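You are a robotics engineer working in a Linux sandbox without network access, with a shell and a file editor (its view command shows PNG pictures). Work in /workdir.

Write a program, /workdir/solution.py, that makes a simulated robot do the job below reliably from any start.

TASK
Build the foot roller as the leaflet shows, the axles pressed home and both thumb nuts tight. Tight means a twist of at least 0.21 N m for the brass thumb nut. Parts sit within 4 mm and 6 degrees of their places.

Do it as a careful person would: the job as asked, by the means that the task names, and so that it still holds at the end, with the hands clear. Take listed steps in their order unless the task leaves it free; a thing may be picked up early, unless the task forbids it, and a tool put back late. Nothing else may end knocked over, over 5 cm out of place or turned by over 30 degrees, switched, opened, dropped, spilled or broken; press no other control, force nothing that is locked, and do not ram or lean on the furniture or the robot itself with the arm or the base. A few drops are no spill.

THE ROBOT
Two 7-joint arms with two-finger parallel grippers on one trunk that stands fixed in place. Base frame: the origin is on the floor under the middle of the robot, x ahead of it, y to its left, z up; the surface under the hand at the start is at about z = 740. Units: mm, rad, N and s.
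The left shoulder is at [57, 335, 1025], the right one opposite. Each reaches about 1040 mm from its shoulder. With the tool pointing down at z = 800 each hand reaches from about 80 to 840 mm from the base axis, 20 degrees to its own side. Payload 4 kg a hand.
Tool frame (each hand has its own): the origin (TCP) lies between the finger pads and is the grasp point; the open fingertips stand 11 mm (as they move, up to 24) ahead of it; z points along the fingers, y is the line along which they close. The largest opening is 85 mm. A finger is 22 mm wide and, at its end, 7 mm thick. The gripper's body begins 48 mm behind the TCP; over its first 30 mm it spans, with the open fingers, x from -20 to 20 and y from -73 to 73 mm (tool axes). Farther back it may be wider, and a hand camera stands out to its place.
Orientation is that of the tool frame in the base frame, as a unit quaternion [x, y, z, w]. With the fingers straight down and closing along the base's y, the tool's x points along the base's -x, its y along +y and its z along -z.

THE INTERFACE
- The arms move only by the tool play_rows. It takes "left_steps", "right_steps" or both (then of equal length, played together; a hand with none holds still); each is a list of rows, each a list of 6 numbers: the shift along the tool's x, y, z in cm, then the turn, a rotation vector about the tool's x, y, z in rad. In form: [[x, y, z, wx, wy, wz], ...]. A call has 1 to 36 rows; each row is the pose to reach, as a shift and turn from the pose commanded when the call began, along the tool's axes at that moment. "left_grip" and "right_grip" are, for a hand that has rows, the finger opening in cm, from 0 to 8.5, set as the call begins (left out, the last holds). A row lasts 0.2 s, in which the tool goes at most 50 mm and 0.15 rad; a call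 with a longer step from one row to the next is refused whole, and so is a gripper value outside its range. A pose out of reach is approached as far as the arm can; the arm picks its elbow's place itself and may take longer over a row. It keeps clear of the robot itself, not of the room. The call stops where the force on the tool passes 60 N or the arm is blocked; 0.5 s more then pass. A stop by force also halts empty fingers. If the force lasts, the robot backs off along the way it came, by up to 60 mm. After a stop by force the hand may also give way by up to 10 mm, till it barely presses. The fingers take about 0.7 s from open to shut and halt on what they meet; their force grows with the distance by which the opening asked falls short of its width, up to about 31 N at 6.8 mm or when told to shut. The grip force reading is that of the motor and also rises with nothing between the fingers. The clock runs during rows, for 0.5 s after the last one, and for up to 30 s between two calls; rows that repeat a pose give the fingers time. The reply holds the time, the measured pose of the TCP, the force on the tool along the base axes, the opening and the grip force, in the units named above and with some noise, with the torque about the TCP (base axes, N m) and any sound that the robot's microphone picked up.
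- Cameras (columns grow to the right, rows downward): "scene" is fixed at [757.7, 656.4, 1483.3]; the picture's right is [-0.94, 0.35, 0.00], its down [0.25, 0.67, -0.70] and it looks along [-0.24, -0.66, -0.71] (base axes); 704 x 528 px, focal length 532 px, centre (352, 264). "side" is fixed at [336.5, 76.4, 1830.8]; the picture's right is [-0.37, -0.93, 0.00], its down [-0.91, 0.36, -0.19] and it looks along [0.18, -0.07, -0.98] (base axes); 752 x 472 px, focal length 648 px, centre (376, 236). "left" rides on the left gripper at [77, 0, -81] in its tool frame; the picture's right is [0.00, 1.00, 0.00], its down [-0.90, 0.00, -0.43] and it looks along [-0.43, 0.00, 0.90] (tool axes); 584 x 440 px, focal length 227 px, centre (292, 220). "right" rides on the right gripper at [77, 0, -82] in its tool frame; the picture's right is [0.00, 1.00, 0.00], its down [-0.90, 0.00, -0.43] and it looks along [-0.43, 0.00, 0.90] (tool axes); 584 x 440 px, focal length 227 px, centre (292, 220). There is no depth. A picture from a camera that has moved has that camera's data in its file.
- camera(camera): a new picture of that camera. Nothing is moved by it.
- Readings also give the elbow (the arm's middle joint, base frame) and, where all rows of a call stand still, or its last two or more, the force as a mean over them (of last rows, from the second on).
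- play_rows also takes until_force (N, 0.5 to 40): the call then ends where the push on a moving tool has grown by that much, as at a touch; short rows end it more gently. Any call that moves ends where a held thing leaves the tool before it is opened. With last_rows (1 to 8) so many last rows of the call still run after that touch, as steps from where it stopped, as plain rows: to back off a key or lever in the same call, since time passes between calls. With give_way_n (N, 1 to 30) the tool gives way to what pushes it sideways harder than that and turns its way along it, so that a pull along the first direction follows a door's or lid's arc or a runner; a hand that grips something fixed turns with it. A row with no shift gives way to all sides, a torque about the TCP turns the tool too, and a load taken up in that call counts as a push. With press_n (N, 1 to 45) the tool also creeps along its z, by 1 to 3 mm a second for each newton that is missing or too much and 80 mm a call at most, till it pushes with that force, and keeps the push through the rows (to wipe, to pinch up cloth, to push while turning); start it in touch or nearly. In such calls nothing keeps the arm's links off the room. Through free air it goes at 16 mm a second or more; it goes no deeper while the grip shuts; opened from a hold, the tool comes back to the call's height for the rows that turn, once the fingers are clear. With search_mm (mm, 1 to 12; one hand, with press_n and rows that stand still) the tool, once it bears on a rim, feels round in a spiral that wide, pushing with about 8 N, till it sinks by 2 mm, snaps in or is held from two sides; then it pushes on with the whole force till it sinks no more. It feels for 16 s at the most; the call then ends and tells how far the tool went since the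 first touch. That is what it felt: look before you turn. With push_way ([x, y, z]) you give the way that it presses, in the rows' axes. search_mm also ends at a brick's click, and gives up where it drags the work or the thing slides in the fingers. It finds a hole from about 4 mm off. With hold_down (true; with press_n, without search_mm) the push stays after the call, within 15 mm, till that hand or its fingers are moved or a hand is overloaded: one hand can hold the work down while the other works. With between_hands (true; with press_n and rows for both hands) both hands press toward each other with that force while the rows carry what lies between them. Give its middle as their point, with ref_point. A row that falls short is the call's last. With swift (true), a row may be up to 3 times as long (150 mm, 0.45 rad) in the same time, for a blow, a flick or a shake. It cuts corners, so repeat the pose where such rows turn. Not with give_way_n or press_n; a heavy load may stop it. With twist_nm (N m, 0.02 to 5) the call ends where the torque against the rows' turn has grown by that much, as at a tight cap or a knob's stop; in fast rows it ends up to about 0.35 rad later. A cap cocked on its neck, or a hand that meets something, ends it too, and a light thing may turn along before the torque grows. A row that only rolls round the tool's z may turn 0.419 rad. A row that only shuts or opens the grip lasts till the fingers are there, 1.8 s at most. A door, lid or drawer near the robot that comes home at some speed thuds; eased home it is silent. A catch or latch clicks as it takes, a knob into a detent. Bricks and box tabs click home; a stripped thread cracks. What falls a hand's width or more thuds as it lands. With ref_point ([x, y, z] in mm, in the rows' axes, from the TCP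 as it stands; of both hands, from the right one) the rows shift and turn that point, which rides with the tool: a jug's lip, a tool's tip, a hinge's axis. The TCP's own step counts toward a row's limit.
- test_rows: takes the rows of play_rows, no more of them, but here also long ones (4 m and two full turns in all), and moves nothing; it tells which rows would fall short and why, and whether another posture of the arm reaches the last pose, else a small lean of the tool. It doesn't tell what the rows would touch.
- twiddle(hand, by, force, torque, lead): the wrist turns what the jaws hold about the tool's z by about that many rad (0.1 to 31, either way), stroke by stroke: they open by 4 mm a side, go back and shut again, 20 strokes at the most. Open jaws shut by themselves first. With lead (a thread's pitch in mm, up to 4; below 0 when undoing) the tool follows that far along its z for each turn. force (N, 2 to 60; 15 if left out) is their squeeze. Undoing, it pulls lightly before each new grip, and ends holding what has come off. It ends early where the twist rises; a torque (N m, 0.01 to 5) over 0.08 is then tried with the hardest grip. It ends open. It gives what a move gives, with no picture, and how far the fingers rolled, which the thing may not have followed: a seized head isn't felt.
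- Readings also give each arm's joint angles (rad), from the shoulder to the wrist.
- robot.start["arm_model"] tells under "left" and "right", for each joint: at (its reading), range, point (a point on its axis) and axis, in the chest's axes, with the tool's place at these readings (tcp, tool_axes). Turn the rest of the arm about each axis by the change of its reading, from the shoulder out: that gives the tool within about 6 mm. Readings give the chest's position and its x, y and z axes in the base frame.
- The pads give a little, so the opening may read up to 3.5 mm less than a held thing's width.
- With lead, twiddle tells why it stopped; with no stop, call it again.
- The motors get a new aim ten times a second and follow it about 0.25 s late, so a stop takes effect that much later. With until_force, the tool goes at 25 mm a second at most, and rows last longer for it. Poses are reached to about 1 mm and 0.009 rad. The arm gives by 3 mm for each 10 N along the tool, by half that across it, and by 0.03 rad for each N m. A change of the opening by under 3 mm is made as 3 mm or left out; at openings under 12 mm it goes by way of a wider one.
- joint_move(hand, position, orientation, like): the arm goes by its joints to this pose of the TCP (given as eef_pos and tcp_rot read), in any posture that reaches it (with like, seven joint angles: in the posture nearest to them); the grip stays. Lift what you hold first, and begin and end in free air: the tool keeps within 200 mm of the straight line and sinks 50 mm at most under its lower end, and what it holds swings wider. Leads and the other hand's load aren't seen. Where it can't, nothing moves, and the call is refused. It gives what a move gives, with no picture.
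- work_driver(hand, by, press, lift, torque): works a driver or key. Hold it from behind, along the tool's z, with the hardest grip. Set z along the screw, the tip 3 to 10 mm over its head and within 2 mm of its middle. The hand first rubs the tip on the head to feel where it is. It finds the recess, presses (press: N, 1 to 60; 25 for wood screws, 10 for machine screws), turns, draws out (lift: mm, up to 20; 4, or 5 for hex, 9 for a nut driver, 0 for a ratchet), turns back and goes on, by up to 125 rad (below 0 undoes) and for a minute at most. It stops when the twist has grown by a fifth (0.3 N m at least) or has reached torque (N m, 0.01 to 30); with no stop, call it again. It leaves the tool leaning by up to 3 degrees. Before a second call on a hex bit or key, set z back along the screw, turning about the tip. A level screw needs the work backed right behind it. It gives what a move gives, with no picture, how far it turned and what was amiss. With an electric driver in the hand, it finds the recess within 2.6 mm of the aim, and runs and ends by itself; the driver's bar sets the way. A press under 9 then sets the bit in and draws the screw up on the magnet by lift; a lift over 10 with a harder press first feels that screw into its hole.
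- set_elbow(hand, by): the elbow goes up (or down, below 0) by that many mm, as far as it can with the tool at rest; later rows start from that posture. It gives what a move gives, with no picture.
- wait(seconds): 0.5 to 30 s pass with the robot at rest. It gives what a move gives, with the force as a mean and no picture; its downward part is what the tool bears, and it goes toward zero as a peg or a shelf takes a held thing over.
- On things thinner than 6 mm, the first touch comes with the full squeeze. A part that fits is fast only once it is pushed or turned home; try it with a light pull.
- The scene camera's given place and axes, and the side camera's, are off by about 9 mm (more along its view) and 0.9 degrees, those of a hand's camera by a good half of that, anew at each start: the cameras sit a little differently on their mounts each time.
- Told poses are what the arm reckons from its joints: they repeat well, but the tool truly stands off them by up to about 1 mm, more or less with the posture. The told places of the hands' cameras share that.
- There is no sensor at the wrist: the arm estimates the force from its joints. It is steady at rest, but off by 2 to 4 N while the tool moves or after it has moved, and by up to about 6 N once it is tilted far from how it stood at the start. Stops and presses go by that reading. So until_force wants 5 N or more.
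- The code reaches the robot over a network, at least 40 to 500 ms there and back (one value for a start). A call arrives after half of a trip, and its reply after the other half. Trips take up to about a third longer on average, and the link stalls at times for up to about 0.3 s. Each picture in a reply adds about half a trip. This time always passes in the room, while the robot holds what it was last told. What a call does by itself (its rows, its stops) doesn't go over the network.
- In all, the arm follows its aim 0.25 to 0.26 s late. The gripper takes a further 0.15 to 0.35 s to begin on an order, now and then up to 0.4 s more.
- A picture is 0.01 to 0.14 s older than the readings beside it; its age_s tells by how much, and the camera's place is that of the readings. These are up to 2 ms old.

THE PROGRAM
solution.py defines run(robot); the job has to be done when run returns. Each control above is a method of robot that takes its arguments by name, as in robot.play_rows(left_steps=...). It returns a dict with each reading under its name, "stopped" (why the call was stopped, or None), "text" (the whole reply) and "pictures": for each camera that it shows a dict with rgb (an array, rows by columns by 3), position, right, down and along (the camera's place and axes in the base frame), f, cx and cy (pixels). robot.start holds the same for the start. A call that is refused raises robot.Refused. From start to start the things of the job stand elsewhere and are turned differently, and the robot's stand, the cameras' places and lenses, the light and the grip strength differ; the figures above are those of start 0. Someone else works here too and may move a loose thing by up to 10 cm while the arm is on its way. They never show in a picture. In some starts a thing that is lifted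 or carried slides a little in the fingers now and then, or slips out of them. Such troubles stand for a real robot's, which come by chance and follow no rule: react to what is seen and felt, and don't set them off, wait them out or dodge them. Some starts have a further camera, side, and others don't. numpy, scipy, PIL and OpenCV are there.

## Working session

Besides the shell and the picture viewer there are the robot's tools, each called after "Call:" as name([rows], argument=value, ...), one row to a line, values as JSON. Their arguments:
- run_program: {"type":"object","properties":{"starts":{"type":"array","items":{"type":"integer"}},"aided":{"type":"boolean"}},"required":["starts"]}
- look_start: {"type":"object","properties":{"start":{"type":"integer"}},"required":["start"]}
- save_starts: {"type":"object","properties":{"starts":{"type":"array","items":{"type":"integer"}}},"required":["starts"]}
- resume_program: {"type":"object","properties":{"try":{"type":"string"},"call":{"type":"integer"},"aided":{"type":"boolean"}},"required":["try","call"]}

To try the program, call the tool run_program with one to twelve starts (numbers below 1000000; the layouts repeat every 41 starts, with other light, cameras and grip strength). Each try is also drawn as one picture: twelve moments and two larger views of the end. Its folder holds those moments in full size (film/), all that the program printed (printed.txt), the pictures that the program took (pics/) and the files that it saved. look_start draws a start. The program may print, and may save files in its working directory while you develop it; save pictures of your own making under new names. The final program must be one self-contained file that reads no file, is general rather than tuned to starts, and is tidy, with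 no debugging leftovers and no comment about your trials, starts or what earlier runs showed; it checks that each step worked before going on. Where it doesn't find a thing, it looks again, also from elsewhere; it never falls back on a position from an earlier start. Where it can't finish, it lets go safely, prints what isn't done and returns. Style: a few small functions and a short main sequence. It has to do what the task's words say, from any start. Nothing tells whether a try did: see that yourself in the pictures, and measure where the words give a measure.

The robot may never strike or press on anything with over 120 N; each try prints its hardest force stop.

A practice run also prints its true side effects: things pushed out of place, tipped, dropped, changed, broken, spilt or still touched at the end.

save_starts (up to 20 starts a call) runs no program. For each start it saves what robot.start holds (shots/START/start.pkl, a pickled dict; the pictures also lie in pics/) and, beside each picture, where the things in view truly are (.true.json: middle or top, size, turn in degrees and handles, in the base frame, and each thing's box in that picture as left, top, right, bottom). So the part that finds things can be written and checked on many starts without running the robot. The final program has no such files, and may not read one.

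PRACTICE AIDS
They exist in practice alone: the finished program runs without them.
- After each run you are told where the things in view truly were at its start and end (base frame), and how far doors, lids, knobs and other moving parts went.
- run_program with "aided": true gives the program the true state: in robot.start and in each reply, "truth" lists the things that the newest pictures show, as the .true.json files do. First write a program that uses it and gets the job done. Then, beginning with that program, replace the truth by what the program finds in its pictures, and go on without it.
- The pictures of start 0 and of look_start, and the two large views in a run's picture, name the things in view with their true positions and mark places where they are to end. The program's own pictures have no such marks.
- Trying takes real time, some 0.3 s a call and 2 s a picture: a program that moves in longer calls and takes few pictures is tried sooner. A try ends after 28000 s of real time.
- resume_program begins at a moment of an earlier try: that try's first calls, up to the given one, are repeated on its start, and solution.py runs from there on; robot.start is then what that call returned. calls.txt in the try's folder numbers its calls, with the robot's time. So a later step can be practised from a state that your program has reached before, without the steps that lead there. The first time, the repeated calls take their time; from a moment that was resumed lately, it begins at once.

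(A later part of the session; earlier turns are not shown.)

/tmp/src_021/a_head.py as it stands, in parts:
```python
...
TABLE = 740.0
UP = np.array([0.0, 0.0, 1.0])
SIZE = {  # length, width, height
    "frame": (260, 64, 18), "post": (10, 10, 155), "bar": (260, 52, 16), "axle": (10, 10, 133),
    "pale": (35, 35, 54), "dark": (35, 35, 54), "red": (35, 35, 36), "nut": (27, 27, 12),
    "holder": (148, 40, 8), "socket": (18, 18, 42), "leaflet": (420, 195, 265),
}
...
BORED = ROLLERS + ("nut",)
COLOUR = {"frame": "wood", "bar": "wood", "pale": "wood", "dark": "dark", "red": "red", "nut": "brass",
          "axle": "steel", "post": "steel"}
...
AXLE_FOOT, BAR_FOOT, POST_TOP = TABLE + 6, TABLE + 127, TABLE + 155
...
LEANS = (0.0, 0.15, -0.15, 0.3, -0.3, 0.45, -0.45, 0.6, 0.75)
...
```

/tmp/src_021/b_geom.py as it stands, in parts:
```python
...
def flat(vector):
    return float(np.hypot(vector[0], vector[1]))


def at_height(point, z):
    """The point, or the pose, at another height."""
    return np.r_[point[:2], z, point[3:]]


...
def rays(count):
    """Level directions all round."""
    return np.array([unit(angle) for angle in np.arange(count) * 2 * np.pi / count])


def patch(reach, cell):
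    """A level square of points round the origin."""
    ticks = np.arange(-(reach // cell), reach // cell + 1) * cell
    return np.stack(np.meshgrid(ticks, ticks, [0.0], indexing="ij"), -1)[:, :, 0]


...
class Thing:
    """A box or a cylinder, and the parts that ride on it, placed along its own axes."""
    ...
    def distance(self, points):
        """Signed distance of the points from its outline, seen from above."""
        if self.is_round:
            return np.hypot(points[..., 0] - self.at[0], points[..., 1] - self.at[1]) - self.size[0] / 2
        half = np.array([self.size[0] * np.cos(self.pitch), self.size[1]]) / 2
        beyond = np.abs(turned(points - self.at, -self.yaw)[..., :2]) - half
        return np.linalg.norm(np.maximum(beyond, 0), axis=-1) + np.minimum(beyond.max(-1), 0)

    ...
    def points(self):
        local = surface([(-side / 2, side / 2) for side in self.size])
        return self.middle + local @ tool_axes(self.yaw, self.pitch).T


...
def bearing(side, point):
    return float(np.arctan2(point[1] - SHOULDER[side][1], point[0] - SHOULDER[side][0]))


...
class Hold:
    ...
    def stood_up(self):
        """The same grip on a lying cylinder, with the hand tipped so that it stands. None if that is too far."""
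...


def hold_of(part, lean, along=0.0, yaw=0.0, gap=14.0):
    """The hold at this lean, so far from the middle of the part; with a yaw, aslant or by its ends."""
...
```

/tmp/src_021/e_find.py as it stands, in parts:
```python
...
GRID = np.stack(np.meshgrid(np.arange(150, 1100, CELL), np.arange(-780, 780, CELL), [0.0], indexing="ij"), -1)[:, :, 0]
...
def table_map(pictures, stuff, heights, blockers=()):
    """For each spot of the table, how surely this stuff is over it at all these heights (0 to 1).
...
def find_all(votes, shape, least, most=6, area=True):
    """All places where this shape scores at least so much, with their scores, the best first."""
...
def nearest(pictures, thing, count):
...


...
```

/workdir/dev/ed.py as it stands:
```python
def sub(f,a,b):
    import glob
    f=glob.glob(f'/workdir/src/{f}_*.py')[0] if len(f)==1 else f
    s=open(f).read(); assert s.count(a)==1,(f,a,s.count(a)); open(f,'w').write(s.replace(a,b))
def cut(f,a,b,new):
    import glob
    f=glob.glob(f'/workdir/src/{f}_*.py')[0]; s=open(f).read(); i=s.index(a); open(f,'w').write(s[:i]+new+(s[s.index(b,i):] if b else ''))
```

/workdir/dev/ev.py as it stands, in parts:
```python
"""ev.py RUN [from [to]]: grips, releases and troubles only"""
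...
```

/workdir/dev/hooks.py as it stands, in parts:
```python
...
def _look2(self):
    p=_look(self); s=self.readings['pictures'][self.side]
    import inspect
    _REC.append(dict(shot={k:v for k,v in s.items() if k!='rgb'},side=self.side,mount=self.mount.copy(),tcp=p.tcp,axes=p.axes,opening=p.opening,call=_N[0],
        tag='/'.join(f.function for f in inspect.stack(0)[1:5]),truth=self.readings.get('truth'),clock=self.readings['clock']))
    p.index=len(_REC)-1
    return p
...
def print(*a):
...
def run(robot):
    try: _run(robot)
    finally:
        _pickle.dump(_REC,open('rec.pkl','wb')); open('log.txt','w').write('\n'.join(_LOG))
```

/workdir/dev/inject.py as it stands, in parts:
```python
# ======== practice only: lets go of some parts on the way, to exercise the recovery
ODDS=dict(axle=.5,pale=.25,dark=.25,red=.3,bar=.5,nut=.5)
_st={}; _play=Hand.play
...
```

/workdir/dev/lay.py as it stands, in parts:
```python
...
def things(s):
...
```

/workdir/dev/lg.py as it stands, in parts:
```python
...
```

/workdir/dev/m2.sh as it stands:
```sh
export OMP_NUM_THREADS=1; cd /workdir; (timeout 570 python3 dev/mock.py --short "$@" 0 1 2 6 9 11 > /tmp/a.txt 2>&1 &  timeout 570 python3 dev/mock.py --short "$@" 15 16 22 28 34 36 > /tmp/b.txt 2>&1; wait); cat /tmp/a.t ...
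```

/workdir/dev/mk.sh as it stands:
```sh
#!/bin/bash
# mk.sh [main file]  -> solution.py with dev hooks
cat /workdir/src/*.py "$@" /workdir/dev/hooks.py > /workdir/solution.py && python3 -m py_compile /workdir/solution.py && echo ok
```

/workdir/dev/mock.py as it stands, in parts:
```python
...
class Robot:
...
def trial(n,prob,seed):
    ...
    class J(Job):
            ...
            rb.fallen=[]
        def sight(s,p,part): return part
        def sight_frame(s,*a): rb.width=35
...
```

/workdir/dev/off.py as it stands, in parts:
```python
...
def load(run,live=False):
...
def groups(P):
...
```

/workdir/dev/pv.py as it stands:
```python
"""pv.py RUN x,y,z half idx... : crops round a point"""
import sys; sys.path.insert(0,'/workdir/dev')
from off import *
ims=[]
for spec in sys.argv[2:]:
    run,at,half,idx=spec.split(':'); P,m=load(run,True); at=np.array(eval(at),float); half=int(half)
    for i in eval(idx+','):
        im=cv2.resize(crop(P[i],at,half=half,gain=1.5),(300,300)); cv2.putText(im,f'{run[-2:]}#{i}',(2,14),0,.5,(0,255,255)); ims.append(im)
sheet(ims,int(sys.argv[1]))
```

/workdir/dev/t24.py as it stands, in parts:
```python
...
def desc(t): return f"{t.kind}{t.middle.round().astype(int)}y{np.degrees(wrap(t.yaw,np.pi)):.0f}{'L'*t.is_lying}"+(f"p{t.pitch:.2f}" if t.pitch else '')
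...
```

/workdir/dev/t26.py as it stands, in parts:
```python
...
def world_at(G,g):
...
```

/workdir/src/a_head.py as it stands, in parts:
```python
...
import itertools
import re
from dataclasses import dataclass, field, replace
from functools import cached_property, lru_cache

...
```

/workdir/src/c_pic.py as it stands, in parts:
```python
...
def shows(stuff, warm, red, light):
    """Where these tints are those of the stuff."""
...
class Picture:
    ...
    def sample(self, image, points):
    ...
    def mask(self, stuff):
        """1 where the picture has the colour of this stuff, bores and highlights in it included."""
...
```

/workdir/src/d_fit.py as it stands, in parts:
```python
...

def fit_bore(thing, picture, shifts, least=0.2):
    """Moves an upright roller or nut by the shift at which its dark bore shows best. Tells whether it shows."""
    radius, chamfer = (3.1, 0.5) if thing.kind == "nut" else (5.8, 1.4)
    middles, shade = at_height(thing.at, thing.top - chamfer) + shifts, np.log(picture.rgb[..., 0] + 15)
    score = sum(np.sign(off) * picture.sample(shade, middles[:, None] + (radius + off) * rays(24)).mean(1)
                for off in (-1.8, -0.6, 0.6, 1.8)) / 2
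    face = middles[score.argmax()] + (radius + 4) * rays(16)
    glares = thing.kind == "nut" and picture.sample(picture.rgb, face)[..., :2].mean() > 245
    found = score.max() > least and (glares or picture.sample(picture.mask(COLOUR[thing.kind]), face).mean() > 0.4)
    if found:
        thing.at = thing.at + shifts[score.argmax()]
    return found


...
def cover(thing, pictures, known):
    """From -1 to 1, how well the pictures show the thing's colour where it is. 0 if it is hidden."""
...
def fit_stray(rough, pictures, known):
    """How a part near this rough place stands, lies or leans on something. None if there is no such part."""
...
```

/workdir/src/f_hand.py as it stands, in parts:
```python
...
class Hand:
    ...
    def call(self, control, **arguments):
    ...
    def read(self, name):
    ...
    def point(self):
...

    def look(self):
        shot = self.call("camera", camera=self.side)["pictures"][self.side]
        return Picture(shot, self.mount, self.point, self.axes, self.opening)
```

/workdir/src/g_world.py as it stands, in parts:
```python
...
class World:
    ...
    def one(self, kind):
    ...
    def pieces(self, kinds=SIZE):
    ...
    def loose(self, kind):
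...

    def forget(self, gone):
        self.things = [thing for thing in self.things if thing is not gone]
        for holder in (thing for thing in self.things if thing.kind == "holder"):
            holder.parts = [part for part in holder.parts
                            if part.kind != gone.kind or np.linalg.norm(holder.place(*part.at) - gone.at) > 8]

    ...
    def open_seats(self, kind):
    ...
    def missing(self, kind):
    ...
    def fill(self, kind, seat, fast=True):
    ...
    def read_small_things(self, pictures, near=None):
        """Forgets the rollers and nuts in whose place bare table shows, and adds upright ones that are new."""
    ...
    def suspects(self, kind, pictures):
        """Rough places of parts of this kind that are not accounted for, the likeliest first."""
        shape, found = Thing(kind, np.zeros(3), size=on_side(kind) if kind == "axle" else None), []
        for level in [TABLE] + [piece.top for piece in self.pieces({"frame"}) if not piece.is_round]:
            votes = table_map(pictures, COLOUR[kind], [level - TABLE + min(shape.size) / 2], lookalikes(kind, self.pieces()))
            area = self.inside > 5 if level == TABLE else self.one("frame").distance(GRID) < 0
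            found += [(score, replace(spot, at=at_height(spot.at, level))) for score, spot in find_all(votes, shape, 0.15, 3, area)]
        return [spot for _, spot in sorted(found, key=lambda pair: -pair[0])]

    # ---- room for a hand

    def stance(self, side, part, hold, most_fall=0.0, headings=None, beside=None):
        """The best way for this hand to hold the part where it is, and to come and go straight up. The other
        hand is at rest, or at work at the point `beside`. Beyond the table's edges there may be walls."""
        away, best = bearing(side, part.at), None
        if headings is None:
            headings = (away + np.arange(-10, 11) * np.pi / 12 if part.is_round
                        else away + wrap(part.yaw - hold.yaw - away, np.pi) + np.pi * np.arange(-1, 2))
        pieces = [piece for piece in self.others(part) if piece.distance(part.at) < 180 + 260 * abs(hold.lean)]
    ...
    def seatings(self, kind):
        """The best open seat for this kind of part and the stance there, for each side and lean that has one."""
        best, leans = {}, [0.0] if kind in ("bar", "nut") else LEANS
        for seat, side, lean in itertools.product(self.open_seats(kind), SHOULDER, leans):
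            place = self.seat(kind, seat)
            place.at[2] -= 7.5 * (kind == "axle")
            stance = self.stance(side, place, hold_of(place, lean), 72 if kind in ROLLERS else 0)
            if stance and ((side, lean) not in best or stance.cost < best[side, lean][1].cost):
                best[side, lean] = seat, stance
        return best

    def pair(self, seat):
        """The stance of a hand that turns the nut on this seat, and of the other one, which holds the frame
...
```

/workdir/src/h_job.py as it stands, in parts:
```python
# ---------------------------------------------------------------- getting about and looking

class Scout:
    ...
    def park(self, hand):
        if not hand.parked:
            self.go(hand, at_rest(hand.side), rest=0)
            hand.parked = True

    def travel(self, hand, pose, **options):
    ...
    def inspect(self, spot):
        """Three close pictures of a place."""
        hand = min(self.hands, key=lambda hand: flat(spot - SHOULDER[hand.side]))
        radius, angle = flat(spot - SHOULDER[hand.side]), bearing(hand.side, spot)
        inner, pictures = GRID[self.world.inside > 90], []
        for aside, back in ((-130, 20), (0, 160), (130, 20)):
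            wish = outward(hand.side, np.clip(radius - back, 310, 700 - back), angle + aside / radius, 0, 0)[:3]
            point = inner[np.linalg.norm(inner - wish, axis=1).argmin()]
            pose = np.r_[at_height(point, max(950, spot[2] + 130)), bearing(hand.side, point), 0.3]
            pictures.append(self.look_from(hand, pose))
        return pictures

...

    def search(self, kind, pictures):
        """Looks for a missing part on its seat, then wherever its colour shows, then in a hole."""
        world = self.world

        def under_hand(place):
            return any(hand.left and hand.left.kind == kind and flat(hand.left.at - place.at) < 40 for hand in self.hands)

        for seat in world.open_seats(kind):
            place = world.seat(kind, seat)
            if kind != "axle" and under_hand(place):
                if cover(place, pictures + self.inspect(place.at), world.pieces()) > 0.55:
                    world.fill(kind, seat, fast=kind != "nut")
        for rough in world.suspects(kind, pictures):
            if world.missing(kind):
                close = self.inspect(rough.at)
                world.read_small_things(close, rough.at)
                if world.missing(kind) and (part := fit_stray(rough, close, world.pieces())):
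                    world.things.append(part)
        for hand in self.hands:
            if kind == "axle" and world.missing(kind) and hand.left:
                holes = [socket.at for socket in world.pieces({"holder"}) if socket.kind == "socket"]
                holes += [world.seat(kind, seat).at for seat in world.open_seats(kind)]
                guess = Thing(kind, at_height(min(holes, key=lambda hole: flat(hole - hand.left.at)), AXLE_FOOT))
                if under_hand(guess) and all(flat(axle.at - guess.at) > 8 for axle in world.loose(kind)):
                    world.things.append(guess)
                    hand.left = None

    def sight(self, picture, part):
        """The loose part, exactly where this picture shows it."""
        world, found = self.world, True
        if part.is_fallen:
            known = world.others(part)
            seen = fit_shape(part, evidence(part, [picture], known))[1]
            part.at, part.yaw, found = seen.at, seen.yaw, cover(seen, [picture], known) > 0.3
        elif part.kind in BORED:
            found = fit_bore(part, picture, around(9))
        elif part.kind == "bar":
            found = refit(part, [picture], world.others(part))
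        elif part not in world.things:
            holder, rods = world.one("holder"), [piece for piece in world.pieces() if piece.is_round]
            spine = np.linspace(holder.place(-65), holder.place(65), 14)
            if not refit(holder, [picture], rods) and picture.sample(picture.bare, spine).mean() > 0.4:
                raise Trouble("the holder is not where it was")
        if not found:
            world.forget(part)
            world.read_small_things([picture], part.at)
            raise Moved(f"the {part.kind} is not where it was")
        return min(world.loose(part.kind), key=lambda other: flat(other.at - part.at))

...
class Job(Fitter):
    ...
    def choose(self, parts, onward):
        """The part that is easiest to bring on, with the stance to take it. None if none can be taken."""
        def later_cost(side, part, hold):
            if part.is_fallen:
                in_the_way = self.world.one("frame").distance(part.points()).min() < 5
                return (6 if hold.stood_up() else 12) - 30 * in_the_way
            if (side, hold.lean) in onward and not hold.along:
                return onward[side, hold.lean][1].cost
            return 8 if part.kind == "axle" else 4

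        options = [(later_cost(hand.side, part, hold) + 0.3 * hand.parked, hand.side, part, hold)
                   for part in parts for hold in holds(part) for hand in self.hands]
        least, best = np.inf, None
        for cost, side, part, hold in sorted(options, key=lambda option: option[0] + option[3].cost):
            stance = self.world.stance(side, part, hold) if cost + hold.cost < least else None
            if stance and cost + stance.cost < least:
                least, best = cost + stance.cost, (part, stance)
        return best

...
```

```bash
cd /workdir && export OMP_NUM_THREADS=1; python3 - <<'E'
import sys; sys.path.insert(0,'dev')
from ed import *
sub('g','area = self.inside > 5 if level','area = self.inside > 14 if level')
sub('g','''    # ---- room for a hand
''','''    def find_upright(self, lost, pictures):
        """The part, if it stands near where it was lost: there several pictures agree on its bright end or dark bore."""
        area = np.all([lost.distance(GRID) < 150] + [piece.distance(GRID) > 8 for piece in self.pieces()
                                                     if piece.is_round and piece.kind != "socket"], axis=0)
        stuff, found = "steel" if lost.kind == "axle" else "dark", []
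        for foot in (0, 6, 12, 18):
            votes = sum(table_map([picture], stuff, [foot + SIZE[lost.kind][2] - 2]) for picture in pictures)
            found += [(score, Thing(lost.kind, spot.at + foot * UP))
                      for score, spot in find_all(votes, Thing("axle", np.zeros(3)), 2.0, 1, area)]
        return max(found, key=lambda pair: pair[0], default=(0, None))[1]

    # ---- room for a hand
''')
cut('h','    def search(','    def sight(','''    def search(self, kind, pictures):
        """Looks for a missing part on its seat, then wherever its colour shows, then where it left a hand."""
        world = self.world
        lost = [hand.left for hand in self.hands if hand.left and hand.left.kind == kind]
        for seat in world.open_seats(kind):
            place = world.seat(kind, seat)
            if kind != "axle" and any(flat(part.at - place.at) < 40 for part in lost):
                if cover(place, pictures + self.inspect(place.at), world.pieces()) > 0.55:
                    world.fill(kind, seat, fast=kind != "nut")
        for rough in world.suspects(kind, pictures):
            if world.missing(kind):
                close = self.inspect(rough.at)
                world.read_small_things(close, rough.at)
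                if world.missing(kind) and (part := fit_stray(rough, close, world.pieces())):
                    world.things.append(part)
        for rough in lost:
            if world.missing(kind) and kind != "bar":
                close = self.inspect(at_height(rough.at, POST_TOP - 40)) + nearest(pictures, rough, 4)
                if part := world.find_upright(rough, close):
                    world.things.append(part)

''')
E
cat > /tmp/x.py <<'E'
import sys; sys.path.insert(0,'/workdir/dev')
import off
from t26 import *
fa=off.find_all
def fa2(v,s,least,most=6,area=True):
    if least==2.0: print('   ',[(round(a,2),b.at[:2]) for a,b in fa(v,s,0,2,area)])
    return fa(v,s,least,most,area)
off.find_all=fa2
for run,first,lost in (('021_start31',33,Thing('pale',[399,372,803])),('021_start31',106,Thing('pale',[399,372,803])),('021_start24',31,Thing('axle',[651,-241,803])),('021_start9',24,Thing('axle',[546,-359,803])),('021_start17',24,Thing('axle',[608,-187,803]))):
    P,m=load(run,True); G=groups(P); k=next(i for i,g in enumerate(G) if len(g)==8 and g[0].index>=first); g=G[k]; w,T=world_at(G,g)
    if '24' in run[5:]: w.forget(min(w.loose('axle'),key=lambda a:flat(a.at-lost.at)))
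    c=min(itertools.takewhile(lambda q:len(q)==3,G[k+1:]),key=lambda q:flat((q[0].tcp+q[2].tcp)/2-lost.at)); print(run,flat((c[0].tcp+c[2].tcp)/2-lost.at),[desc(t) for t in w.loose(lost.kind)],[r.at for r in w.suspects(lost.kind,g)])
    r=w.find_upright(lost,c+nearest(g,lost,4)); print(r and desc(r))
E
python3 /tmp/x.py
```

```text
021_start31 5.502953752304333 ['pale[392 474 767]y0', 'pale[614 224 767]y0'] [array([381., 381., 740.]), array([426.,  90., 740.])]
    [(1.16, array([441., 345.])), (1.04, array([240., 357.]))]
    [(1.11, array([459., 483.])), (1.92, array([474., 483.]))]
    [(1.02, array([459., 480.])), (2.08, array([474., 483.]))]
    [(1.19, array([459., 477.])), (1.9, array([474., 480.]))]
None
021_start31 6.800000000000021 [] [array([429.,  90., 740.]), array([384., 381., 740.]), array([396., 423., 740.])]
    [(1.34, array([468., 480.])), (1.46, array([459., 468.]))]
    [(1.24, array([468., 480.])), (1.28, array([462., 465.]))]
    [(1.17, array([468., 477.])), (1.38, array([456., 486.]))]
    [(1.16, array([468., 480.])), (1.19, array([459., 465.]))]
None
021_start24 136.89274999064048 ['axle[ 643 -190  812]y-85'] [array([ 552., -231.,  740.]), array([ 885., -537.,  740.]), array([339., 612., 740.])]
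    [(1.84, array([ 651., -243.])), (0.8, array([ 552., -159.]))]
    [(2.68, array([ 651., -243.])), (0.91, array([ 555., -357.]))]
    [(1.59, array([ 648., -243.])), (0.82, array([ 543., -255.]))]
    [(1.17, array([ 633., -180.])), (1.06, array([ 540., -141.]))]
axle[ 651 -243  812]y0
021_start9 181.08898365168437 [] [array([ 678., -741.,  740.]), array([ 648., -738.,  740.]), array([ 618., -732.,  740.])]
    [(1.32, array([ 516., -291.])), (1.09, array([ 540., -357.]))]
    [(1.6, array([ 546., -360.])), (1.15, array([ 516., -291.]))]
    [(1.89, array([ 543., -357.])), (1.18, array([ 537., -234.]))]
    [(1.41, array([ 534., -237.])), (1.4, array([ 531., -276.]))]
None
021_start17 84.88253648424983 ['axle[ 578 -407  812]y77'] [array([ 558., -174.,  758.]), array([ 513., -777.,  740.]), array([ 540., -174.,  740.]), array([ 528., -153.,  740.])]
    [(1.93, array([ 567., -258.])), (1.52, array([ 558., -210.]))]
    [(1.75, array([ 567., -252.])), (1.35, array([633., -90.]))]
    [(1.89, array([ 561., -219.])), (1.59, array([ 567., -252.]))]
    [(2.56, array([ 561., -222.])), (1.53, array([633., -93.]))]
axle[ 561 -222  824]y0
```

```bash
cd /workdir && export OMP_NUM_THREADS=1; python3 - <<'E'
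import sys,re; sys.path.insert(0,'dev')
from ed import *
cut('d','def fit_bore','# ------------------------------------------------------------','''def fit_bore(thing, pictures, shifts, least=0.2):
    """Moves an upright roller or nut by the shift at which its dark bore shows best. Tells whether it shows."""
    radius, chamfer = (3.1, 0.5) if thing.kind == "nut" else (5.8, 1.4)
    middles = at_height(thing.at, thing.top - chamfer) + shifts

    def contrast(picture):
        shade = np.log(picture.rgb[..., 0] + 15)
        return sum(np.sign(off) * picture.sample(shade, middles[:, None] + (radius + off) * rays(24)).mean(1)
                   for off in (-1.8, -0.6, 0.6, 1.8)) / 2

    score, first = np.min([contrast(picture) for picture in pictures], axis=0), pictures[0]
    face = middles[score.argmax()] + (radius + 4) * rays(16)
    glares = thing.kind == "nut" and first.sample(first.rgb, face)[..., :2].mean() > 245
    found = score.max() > least and (glares or first.sample(first.mask(COLOUR[thing.kind]), face).mean() > 0.4)
    if found:
        thing.at = thing.at + shifts[score.argmax()]
    return found


''')
sub('g','fit_bore(thing, picture,','fit_bore(thing, [picture],')
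s=open('src/h_job.py').read().replace('fit_bore(part, picture,','fit_bore(part, [picture],'); open('src/h_job.py','w').write(s)
cut('g','    def find_upright','    # ---- room for a hand','''    def find_upright(self, lost, close, pictures):
        """The part, if it stands near where it was lost: an axle by its bright end, the others on a board by their bore."""
        if lost.kind in BORED:
            part = Thing(lost.kind, at_height(lost.at, TABLE + 17))
            return part if fit_bore(part, close, patch(100, 1.25).reshape(-1, 3), 0.4) else None
        rods, found = [piece for piece in self.pieces() if COLOUR.get(piece.kind) == "steel"], []
        for foot in (0, 6, 12, 18):
            votes = sum(table_map([picture], "steel", [foot + SIZE["axle"][2] - 2], rods) for picture in close + pictures)
            found += [(score, replace(axle, at=axle.at + foot * UP))
                      for score, axle in find_all(votes, Thing("axle", np.zeros(3)), 1.8, 1, lost.distance(GRID) < 150)]
        return max(found, key=lambda pair: pair[0], default=(0, None))[1]

''')
sub('h','''                close = self.inspect(at_height(rough.at, POST_TOP - 40)) + nearest(pictures, rough, 4)
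                if part := world.find_upright(rough, close):
                    world.things.append(part)
''','''                part = world.find_upright(rough, self.inspect(at_height(rough.at, BAR_FOOT)), nearest(pictures, rough, 4))
                if part and all(piece.distance(part.at) > 5 for piece in world.pieces() if piece.is_round and piece.kind != "socket"):
                    world.things.append(part)
''')
E
sed -i 's/least==2.0/least==1.8/; s/lost,c+nearest/lost,c,nearest/; s/,\[r.at for r in w.suspects(lost.kind,g)\]//' /tmp/x.py; python3 /tmp/x.py
```

```text
021_start31 5.502953752304333 ['pale[392 474 767]y0', 'pale[614 224 767]y0']
None
021_start31 6.800000000000021 []
None
021_start24 136.89274999064048 ['axle[ 643 -190  812]y-85']
    [(1.84, array([ 651., -243.])), (0.8, array([ 552., -159.]))]
    [(2.68, array([ 651., -243.])), (0.91, array([ 555., -357.]))]
    [(1.59, array([ 648., -243.])), (0.82, array([ 543., -255.]))]
    [(1.06, array([ 642., -234.])), (0.95, array([ 645., -252.]))]
axle[ 651 -243  812]y0
021_start9 181.08898365168437 []
    [(1.06, array([ 540., -357.])), (0.97, array([ 555., -354.]))]
    [(1.36, array([ 546., -360.])), (0.87, array([ 531., -351.]))]
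    [(1.38, array([ 546., -357.])), (0.86, array([ 528., -348.]))]
    [(0.84, array([ 525., -348.])), (0.69, array([ 537., -360.]))]
None
021_start17 84.88253648424983 ['axle[ 578 -407  812]y77']
    [(1.11, array([ 696., -105.])), (1.06, array([699., -87.]))]
    [(1.31, array([ 498., -108.])), (1.12, array([ 693., -102.]))]
    [(1.21, array([ 690., -102.])), (0.98, array([ 726., -117.]))]
    [(1.22, array([687., -99.])), (0.83, array([ 510., -186.]))]
None
```

```bash
cd /workdir && export OMP_NUM_THREADS=1; python3 dev/pv.py 4 021_start31:399,371,810:50:41,42,43,117,118,119 021_start9:545,-359,891:50:24,25,26,27,28,29
```

```text
(no output)
```

View /workdir/dev/v.jpg

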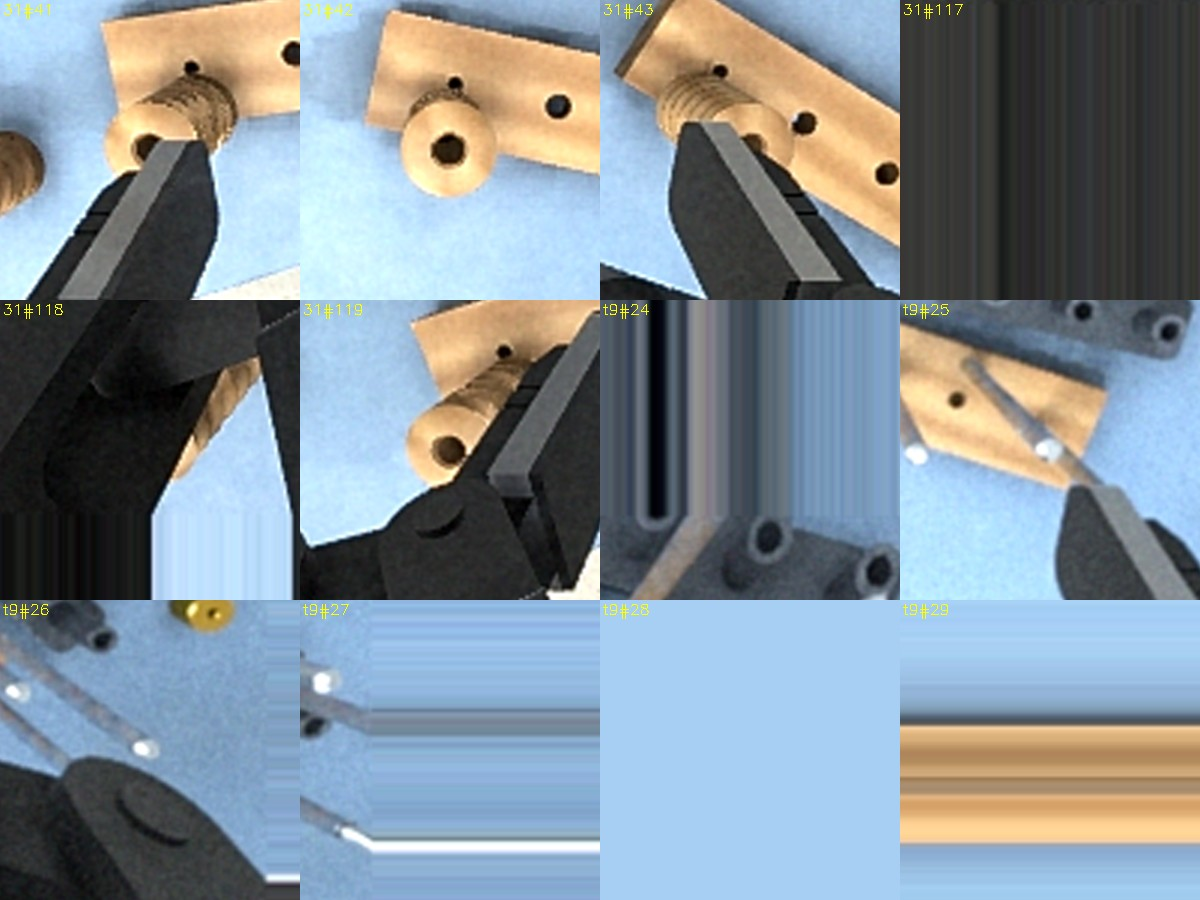

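```bash
cd /workdir && export OMP_NUM_THREADS=1; python3 - <<'E'
import sys,re; sys.path.insert(0,'dev')
from ed import *
sub('d','np.min([contrast','np.median([contrast')
sub('h','for aside, back in ((-130, 20), (0, 160), (130, 20)):','for aside, back, lean in ((-130, 60, 0.15), (0, 140, 0.3), (130, 60, 0.15)):')
sub('h','bearing(hand.side, point), 0.3]','bearing(hand.side, point), lean]')
E
python3 dev/lg.py 021_start37 164 172 260; python3 dev/lg.py 021_start37 277 281 260;  python3 dev/ev.py 021_start37 125 600 | cut -c1-110; python3 dev/ev.py 021_start29 100 240
```

```text
164 look #41
165 t261.2 l feel/pick {'until_force': 8} p[423.2, 297.2, 797.4] h-1.157 l0.300 F[-2.4, 0.3, 0.4] o49.2 g0.1
166 t263.1 l grip/pick {'left_grip': 0.0} p[423.2, 297.3, 797.6] h-1.157 l0.300 F[-2.6, 0.2, 1.0] o33.7 g43.6
167 look #42 SL pale carried=False 1.50 dz0.0
168 t264.2 l rise/go/travel p[422.7, 297.7, 860.6] h-1.156 l0.300 F[1.0, 0.2, 1.0] o33.7 g43.8
169 t268.0 l g/mount p[660.5, 23.6, 891.5] h-0.408 l0.306 F[2.8, -0.8, 2.7] o33.7 g43.7 {'left hand out of reach, approached as far as the arm can': 'row 9 (row 9: joint 1 at its end (1 is at the shoulder); short by 10.0 mm and 0.017 rad)'}  ## Trouble: the le
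170 t269.1 l g/put_down p[625.2, 86.1, 859.5] h-0.154 l0.296 F[0.3, -1.1, 0.0] o33.7 g43.9
171 t271.0 l raise_elbow/g/put_down/set_aside {'by': 200} p[626.2, 85.3, 860.6] h-0.153 l0.296 F[0.1, -1.8, -0.4] o33.7 g44.1 {'left hand out of reach, approached as far as the arm can': 'row 1'}
172 t273.9 l feel/put_down/set_aside {'until_force': 8} p[625.3, 85.2, 808.8] h-0.151 l0.296 F[2.7, -0.8, 1.1] o33.7 g43.5
277 t425.7 l grip/pick {'left_grip': 0.0} p[400.7, 394.7, 797.2] h-0.876 l0.303 F[2.9, -0.3, 3.4] o34.8 g43.6
278 look #73 SL dark carried=False 0.30 dz0.0
279 t426.8 l rise/go/travel p[401.1, 394.4, 859.3] h-0.877 l0.298 F[-1.1, -1.2, 1.5] o34.8 g44.0
280 t431.3 l g/mount p[613.3, 40.7, 860.7] h-0.010 l0.303 F[0.5, -1.2, 0.7] o34.8 g43.9 {'left hand out of reach, approached as far as the arm can': 'row 10 (row 10: joint 1 at its end (1 is at the shoulder); short by 3.0 mm and 0.0 rad)'}  ## Trouble: the lef
281 t432.7 l g/put_down p[604.5, 14.1, 859.1] h-0.531 l0.303 F[1.4, -1.2, 0.3] o34.8 g43.7
126 #31 r pick p[443 49 796] h0.78 l-0.00 o34.8 
135 #33 r let_go/mount p[546 -118 869] h0.41 l-0.00 o47.7 
144 #36 r pick p[348 177 797] h0.52 l0.30 o35.1 
154 #38 r let_go/mount p[712 -35 852] h0.42 l0.29 o46.6 
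166 #41 l pick p[423 297 797] h-1.15 l0.30 o33.7 
169 #42 l go/travel/mount p[660 23 891] h-0.40 l0.30 o33.7 ## Trouble: the left hand does not get to [711. -33
174 #42 l let_go/put_down/set_aside p[625 85 797] h-0.15 l0.30 o45.5 
201 #52 r pick p[629 83 796] h0.63 l0.15 o34.8 
210 #54 r let_go/mount p[714 -34 870] h0.43 l0.15 o46.2 
219 #57 r pick p[577 44 795] h0.63 l-0.00 o33.7 
228 #59 r let_go/mount p[587 -96 831] h0.42 l-0.00 o45.5 
237 #62 r pick p[277 167 795] h0.11 l0.00 o34.8 
247 #64 r let_go/mount p[589 -96 868] h0.42 l-0.00 o47.4 
256 #67 r pick p[502 233 797] h0.90 l0.29 o33.7 
265 #69 r let_go/mount p[670 -56 840] h0.42 l0.30 o45.5 
277 #72 l pick p[400 394 797] h-0.87 l0.30 o34.8 
280 #73 l go/travel/mount p[613 40 860] h-0.01 l0.30 o34.8 ## Trouble: the left hand does not get to [670. -56
285 #73 l let_go/put_down/set_aside p[603 13 797] h-0.53 l0.30 o46.6 
314 #83 r pick p[604 11 796] h0.56 l0.15 o35.1 
323 #85 r let_go/mount p[672 -55 870] h0.42 l0.14 o46.6 
332 #88 r pick p[415 -477 777] h-0.37 l-0.00 o35.1 
341 #90 r let_go/mount p[631 -75 832] h0.41 l-0.00 o46.6 
350 #93 r pick p[485 -250 776] h0.18 l-0.00 o33.7 
359 #95 r let_go/mount p[631 -75 832] h0.42 l-0.00 o45.5 
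368 #98 r pick p[353 -303 777] h0.10 l-0.00 o34.4 
377 #100 r let_go/mount p[630 -76 868] h0.42 l-0.00 o46.2 
386 #103 r pick/clear_away/make_room/move_frame p[328 -124 762] h1.69 l0.00 o52.2 
392 #104 r let_go/put_down/set_aside/clear_away p[365 -59 762] h0.90 l-0.00 o64.4 
398 #105 r hold_frame/lead_frame/move_frame p[547 -117 867] h0.41 l-0.00 o34.4 
400 #105 r let_go/lead_frame/move_frame p[408 -185 866] h0.41 l0.00 o45.5 
430 #117 l pick p[366 -59 762] h-2.23 l-0.00 o52.2 
433 #118 l go/travel/mount p[462 -122 937] h-0.21 l0.00 o52.2 ## PRACTICE DROP bar [ 462. -123.  915.]
434 #118 l go/travel/mount p[462 -118 947] h-0.21 l0.00 o60.7 ## Trouble: the bar slipped out of the left hand
469 #130 l pick p[443 -63 762] h0.19 l-0.00 o52.2 
479 #132 l let_go/mount p[493 -144 889] h-2.69 l-0.00 o64.4 
488 #134 r pick p[485 -463 766] h-0.29 l0.00 o27.4 
491 #135 r go/travel/mount p[473 -422 828] h-0.18 l0.00 o27.4 ## PRACTICE DROP nut [ 473. -422.  802.]
492 #135 r go/travel/mount p[462 -392 828] h-0.18 l0.00 o35.1 ## Trouble: the nut slipped out of the right han
519 #145 r pick p[473 -409 766] h-0.44 l-0.00 o27.8 
530 #148 r let_go/mount p[578 -106 912] h0.41 l0.00 o38.9 
540 #150 l turn_nut/tighten p[578 -106 913] h-0.70 l0.00 o41.1 
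546 #150 r hold_frame/tighten p[406 -189 913] h-2.21 l-0.30 o5.5 
547 #150 l turn_nut/tighten p[578 -106 910] h-3.49 l-0.00 o40.7 
548 #150 l turn_nut/tighten p[578 -106 909] h-3.50 l-0.01 o40.7 
549 #150 l turn_nut/tighten p[578 -106 909] h-0.46 l0.01 o40.7 
550 #150 r let_go/tighten p[406 -189 913] h-2.21 l-0.30 o18.1 
563 #152 r pick p[443 -380 766] h-0.11 l-0.00 o27.8 
574 #155 r let_go/mount p[407 -187 915] h-0.12 l0.00 o39.6 
582 #157 r turn_nut/tighten p[407 -187 912] h-3.26 l0.00 o41.4 
588 #157 l hold_frame/tighten p[580 -104 913] h1.12 l-0.29 o28.1 
589 #157 r turn_nut/tighten p[408 -186 911] h-3.61 l-0.00 o42.2 
590 #157 r turn_nut/tighten p[408 -187 908] h-3.62 l-0.00 o40.7 
591 #157 r turn_nut/tighten p[408 -185 908] h-0.72 l-0.00 o40.0 
592 #157 l let_go/tighten p[580 -104 913] h1.12 l-0.29 o39.6 
596 #157 l go/park/tighten p[267 333 1079] h0.00 l-0.00 o39.6 ## The foot roller is built.
101 #24 r let_go/mount p[664 87 872] h0.35 l0.31 o22.2 
109 #26 r pick p[478 212 797] h0.91 l0.15 o35.1 
111 #27 r rise/go/travel p[478 212 858] h0.91 l0.15 o24.2 ## Trouble: the pale slipped out of the right hand.
144 #40 l pick p[554 300 795] h-0.06 l0.00 o35.1 
153 #42 l let_go/mount p[620 91 847] h-0.41 l-0.00 o47.2 
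162 #45 l pick p[677 353 795] h0.03 l0.00 o34.7 
171 #47 l let_go/mount p[621 91 868] h-0.41 l0.00 o46.8 
181 #50 l pick p[520 506 797] h-0.43 l0.45 o33.5 
183 #51 l rise/go/travel p[520 507 860] h-0.43 l0.44 o0.0 ## Trouble: the pale slipped out of the left hand.
218 #64 l pick p[528 506 798] h0.35 l-0.45 o34.7 
228 #66 l let_go/mount p[801 84 855] h-2.94 l-0.45 o46.4 
238 #69 l pick p[511 171 761] h0.78 l0.00 o53.8 
239 #69 l rise/go/travel p[511 170 823] h0.78 l0.00 o43.3 ## Trouble: the pale slipped out of the left hand.
```

```bash
cd /workdir && python3 - <<'E'
import pickle,glob
s=pickle.load(open(sorted(glob.glob('shots/*/start.pkl'))[0],'rb'))
m=s['arm_model']['left']
print(m if not isinstance(m,dict) else {k:v for k,v in m.items()})
E
grep -h "at its end\|out of reach" runs/02[01]_*/log.txt | grep -v raise_elbow | sed -E 's/ F\[.*\{.(left|right) hand out of reach, approached as far as the arm can.://' | cut -c1-200 | head -40; grep -hc raise_elbow runs/02[01]_*/log.txt | tr '\n' ' '
```

```text
{'at': [-0.52988, 0.42708, -1.32191, 1.5235, 0.41452, 1.51233, 2.34677], 'range': [[-3.05433, 3.05433], [-2.19911, 2.19911], [-3.05433, 3.05433], [0.03491, 2.53073], [-3.05433, 3.05433], [-2.04204, 2.04204], [-3.05433, 3.05433]], 'point': [[60.0, 330.0, -128.4], [57.3, 334.6, 0.0], [129.3, 384.2, 191.5], [200.4, 424.0, 385.5], [342.1, 271.4, 375.8], [416.1, 195.8, 369.6], [416.0, 195.8, 202.1]], 'axis': [[0.0, 0.0, -1.0], [-0.5054, 0.8629, 0.0], [0.3574, 0.2093, 0.9102], [0.6367, 0.6584, -0.4014], [0.6994, -0.7123, -0.0589], [0.7135, 0.7006, 0.0007], [0.0001, 0.0009, -1.0]], 'slides': [False, False, False, False, False, False, False], 'tcp': [416.0, 195.9, 60.1], 'tool_axes': [[-1.0, -0.0003, -0.0001], [-0.0003, 1.0, 0.0009], [0.0001, 0.0009, -1.0]]}
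169 t268.0 l _play2/go/travel/mount {} p[660.5, 23.6, 891.5] h-0.408 l0.306 'row 9 (row 9: joint 1 at its end (1 is at the shoulder); short by 10.0 mm and 0.017 rad)'}  ## Trouble: the left hand does 
280 t431.3 l _play2/go/travel/mount {} p[613.3, 40.7, 860.7] h-0.010 l0.303 'row 10 (row 10: joint 1 at its end (1 is at the shoulder); short by 3.0 mm and 0.0 rad)'}  ## Trouble: the left hand does n
10 6 6 2 13 14 7 11 21 13 26 21 25 2 11 6 
```

```bash
cd /workdir && export OMP_NUM_THREADS=1; python3 - <<'E'
import sys,re; sys.path.insert(0,'dev')
from ed import *
sub('h','''                in_the_way = self.world.one("frame").distance(part.points()).min() < 5
                return (6 if hold.stood_up() else 12) - 30 * in_the_way
''','''                return 6 if hold.stood_up() else 12
''')
sub('h','''        options = [(later_cost(hand.side, part, hold) + 0.3 * hand.parked, hand.side, part, hold)
''','''        urgent = list(filter(self.world.touches_frame, parts))
        options = [(later_cost(hand.side, part, hold) + 0.3 * hand.parked - 30 * (part in urgent), hand.side, part, hold)
''')
sub('g','''    def forget(self, gone):''','''    def touches_frame(self, thing):
        return self.one("frame").distance(thing.points()).min() < 5

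    def forget(self, gone):''')
sub('g','''        best, leans = {}, [0.0] if kind in ("bar", "nut") else LEANS
''','''        best, leans = {}, [0.0] if kind in ("bar", "nut") else LEANS
        cleared = replace(self, things=[thing for thing in self.things
                                        if thing.kind != kind or not self.touches_frame(thing)])
''')
sub('g','stance = self.stance(side, place, hold_of(place, lean), 72','stance = cleared.stance(side, place, hold_of(place, lean), 72')
sub('f','''    def look(self):''','''    def unwind(self):
        """Takes the shoulder's joints back toward their middle if they have wound up. The hand has to be high up."""
        joints = self.read("joint angles")
        if max(abs(joints[[0, 2]])) > 1.8:
            with suppress(self.robot.Refused):
                self.call("joint_move", hand=self.side, position=self.point.tolist(),
                          orientation=self.read("tcp_rot").tolist(), like=(joints * [0, 0, 0, 1, 0, 1, 1]).tolist())

    def look(self):''')
sub('a','import re\n','import re\nfrom contextlib import suppress\n')
sub('h','''            hand.parked = True
''','''            hand.unwind()
            hand.parked = True
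''')
sub('dev/hooks.py'," {ex}\")"," {ex} q{np.round(self.read('joint angles'),1).tolist()}\")")
sub('dev/inject.py','''    import inspect
''','''    import inspect
    if _N[0]>850: raise KeyboardInterrupt
''')
sub('dev/inject.py','pale=.25,dark=.25,red=.3,bar=.5,nut=.5','pale=.35,dark=.35,red=.35,bar=.3,nut=.4')
sub('dev/hooks.py','''    finally:
''','''    except KeyboardInterrupt: print('CUT OFF')
    finally:
''')
E
bash dev/m2.sh -d 0.1 | cut -c1-250; bash dev/mk.sh dev/inject.py
```

```text
0 cpu19 sim1162 n361 ra_ UPa DOWNd lp_ UPp Tr(-0.45,0.6) Tl(-0.45,0.6)  
1 cpu18 sim1429 n457 la~0.75!2.2 DOWNn SWING-0.2 ld_~0.75E DOWNd ld_ UPd lr_ UPr DRAG134 SWING0.4 DOWNn Tl(0.75,2.9) DOWNn ln?3.1 Tl(0.75,3.0)  
2 cpu18 sim1170 n364 lp_ UPp DOWNn DRAG74 SWING0.2 Tr(0.75,3.0) rn?3.1 Tr(0.75,3.0)  
6 cpu15 sim1085 n329 ld_ UPd Tr(-0.45,0.5) DOWNn ln?3.0 Tl(-0.45,0.5)  
9 cpu20 sim1108 n333 rd~0.6v40!1.1 rd_ UPd DRAG114 Tr(-0.45,0.5) Tl(-0.45,0.5)  
11 cpu19 sim1066 n315 lp_ UPp Tr(-0.45,0.5) Tl(-0.3,1.0)  
15 cpu23 sim1282 n408 DOWNb la_~-0.3?2.3 DOWNa la_ UPa lp_ UPp ld_ UPd Tr(-0.45,0.5) rn?3.0 Tl(-0.45,0.6)  
16 cpu14 sim1153 n349 la_?1.4 UPa DRAG34 Tr(-0.3,1.6) DOWNn Tl(-0.45,0.6)  
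22 cpu17 sim1358 n437 ra_?2.7 DOWNa ra_ UPa ld_X?3.1 DOWNd ld_ UPd SWING0.2 Tr(0.6,1.5) DOWNn DOWNn Tr(0.6,2.8)  
28 cpu25 sim1406 n455 lp~0.75v67!1.6 lp_?1.4 UPp rd_~-0.3E DOWNd ld~0.45v56!1.1 ld_ UPd rr_ UPr DRAG154 Tr(0.75,2.8) DRAG54 Tr(0.75,1.9)  
34 cpu20 sim1348 n435 DOWNb rb?4.2 DOWNb rd_~-0.3X?3.1 DOWNd rd_ UPd rr_E DOWNr rr_ UPr Tr(-0.45,0.6) Tl(-0.45,0.5)  
36 cpu14 sim1086 n329 lp~0.6v37!1.2 DOWNp lp~0.6!1.0 DOWNb DRAG174 Tr(-0.3,1.9) Tl(-0.45,1.4)  
ok
```

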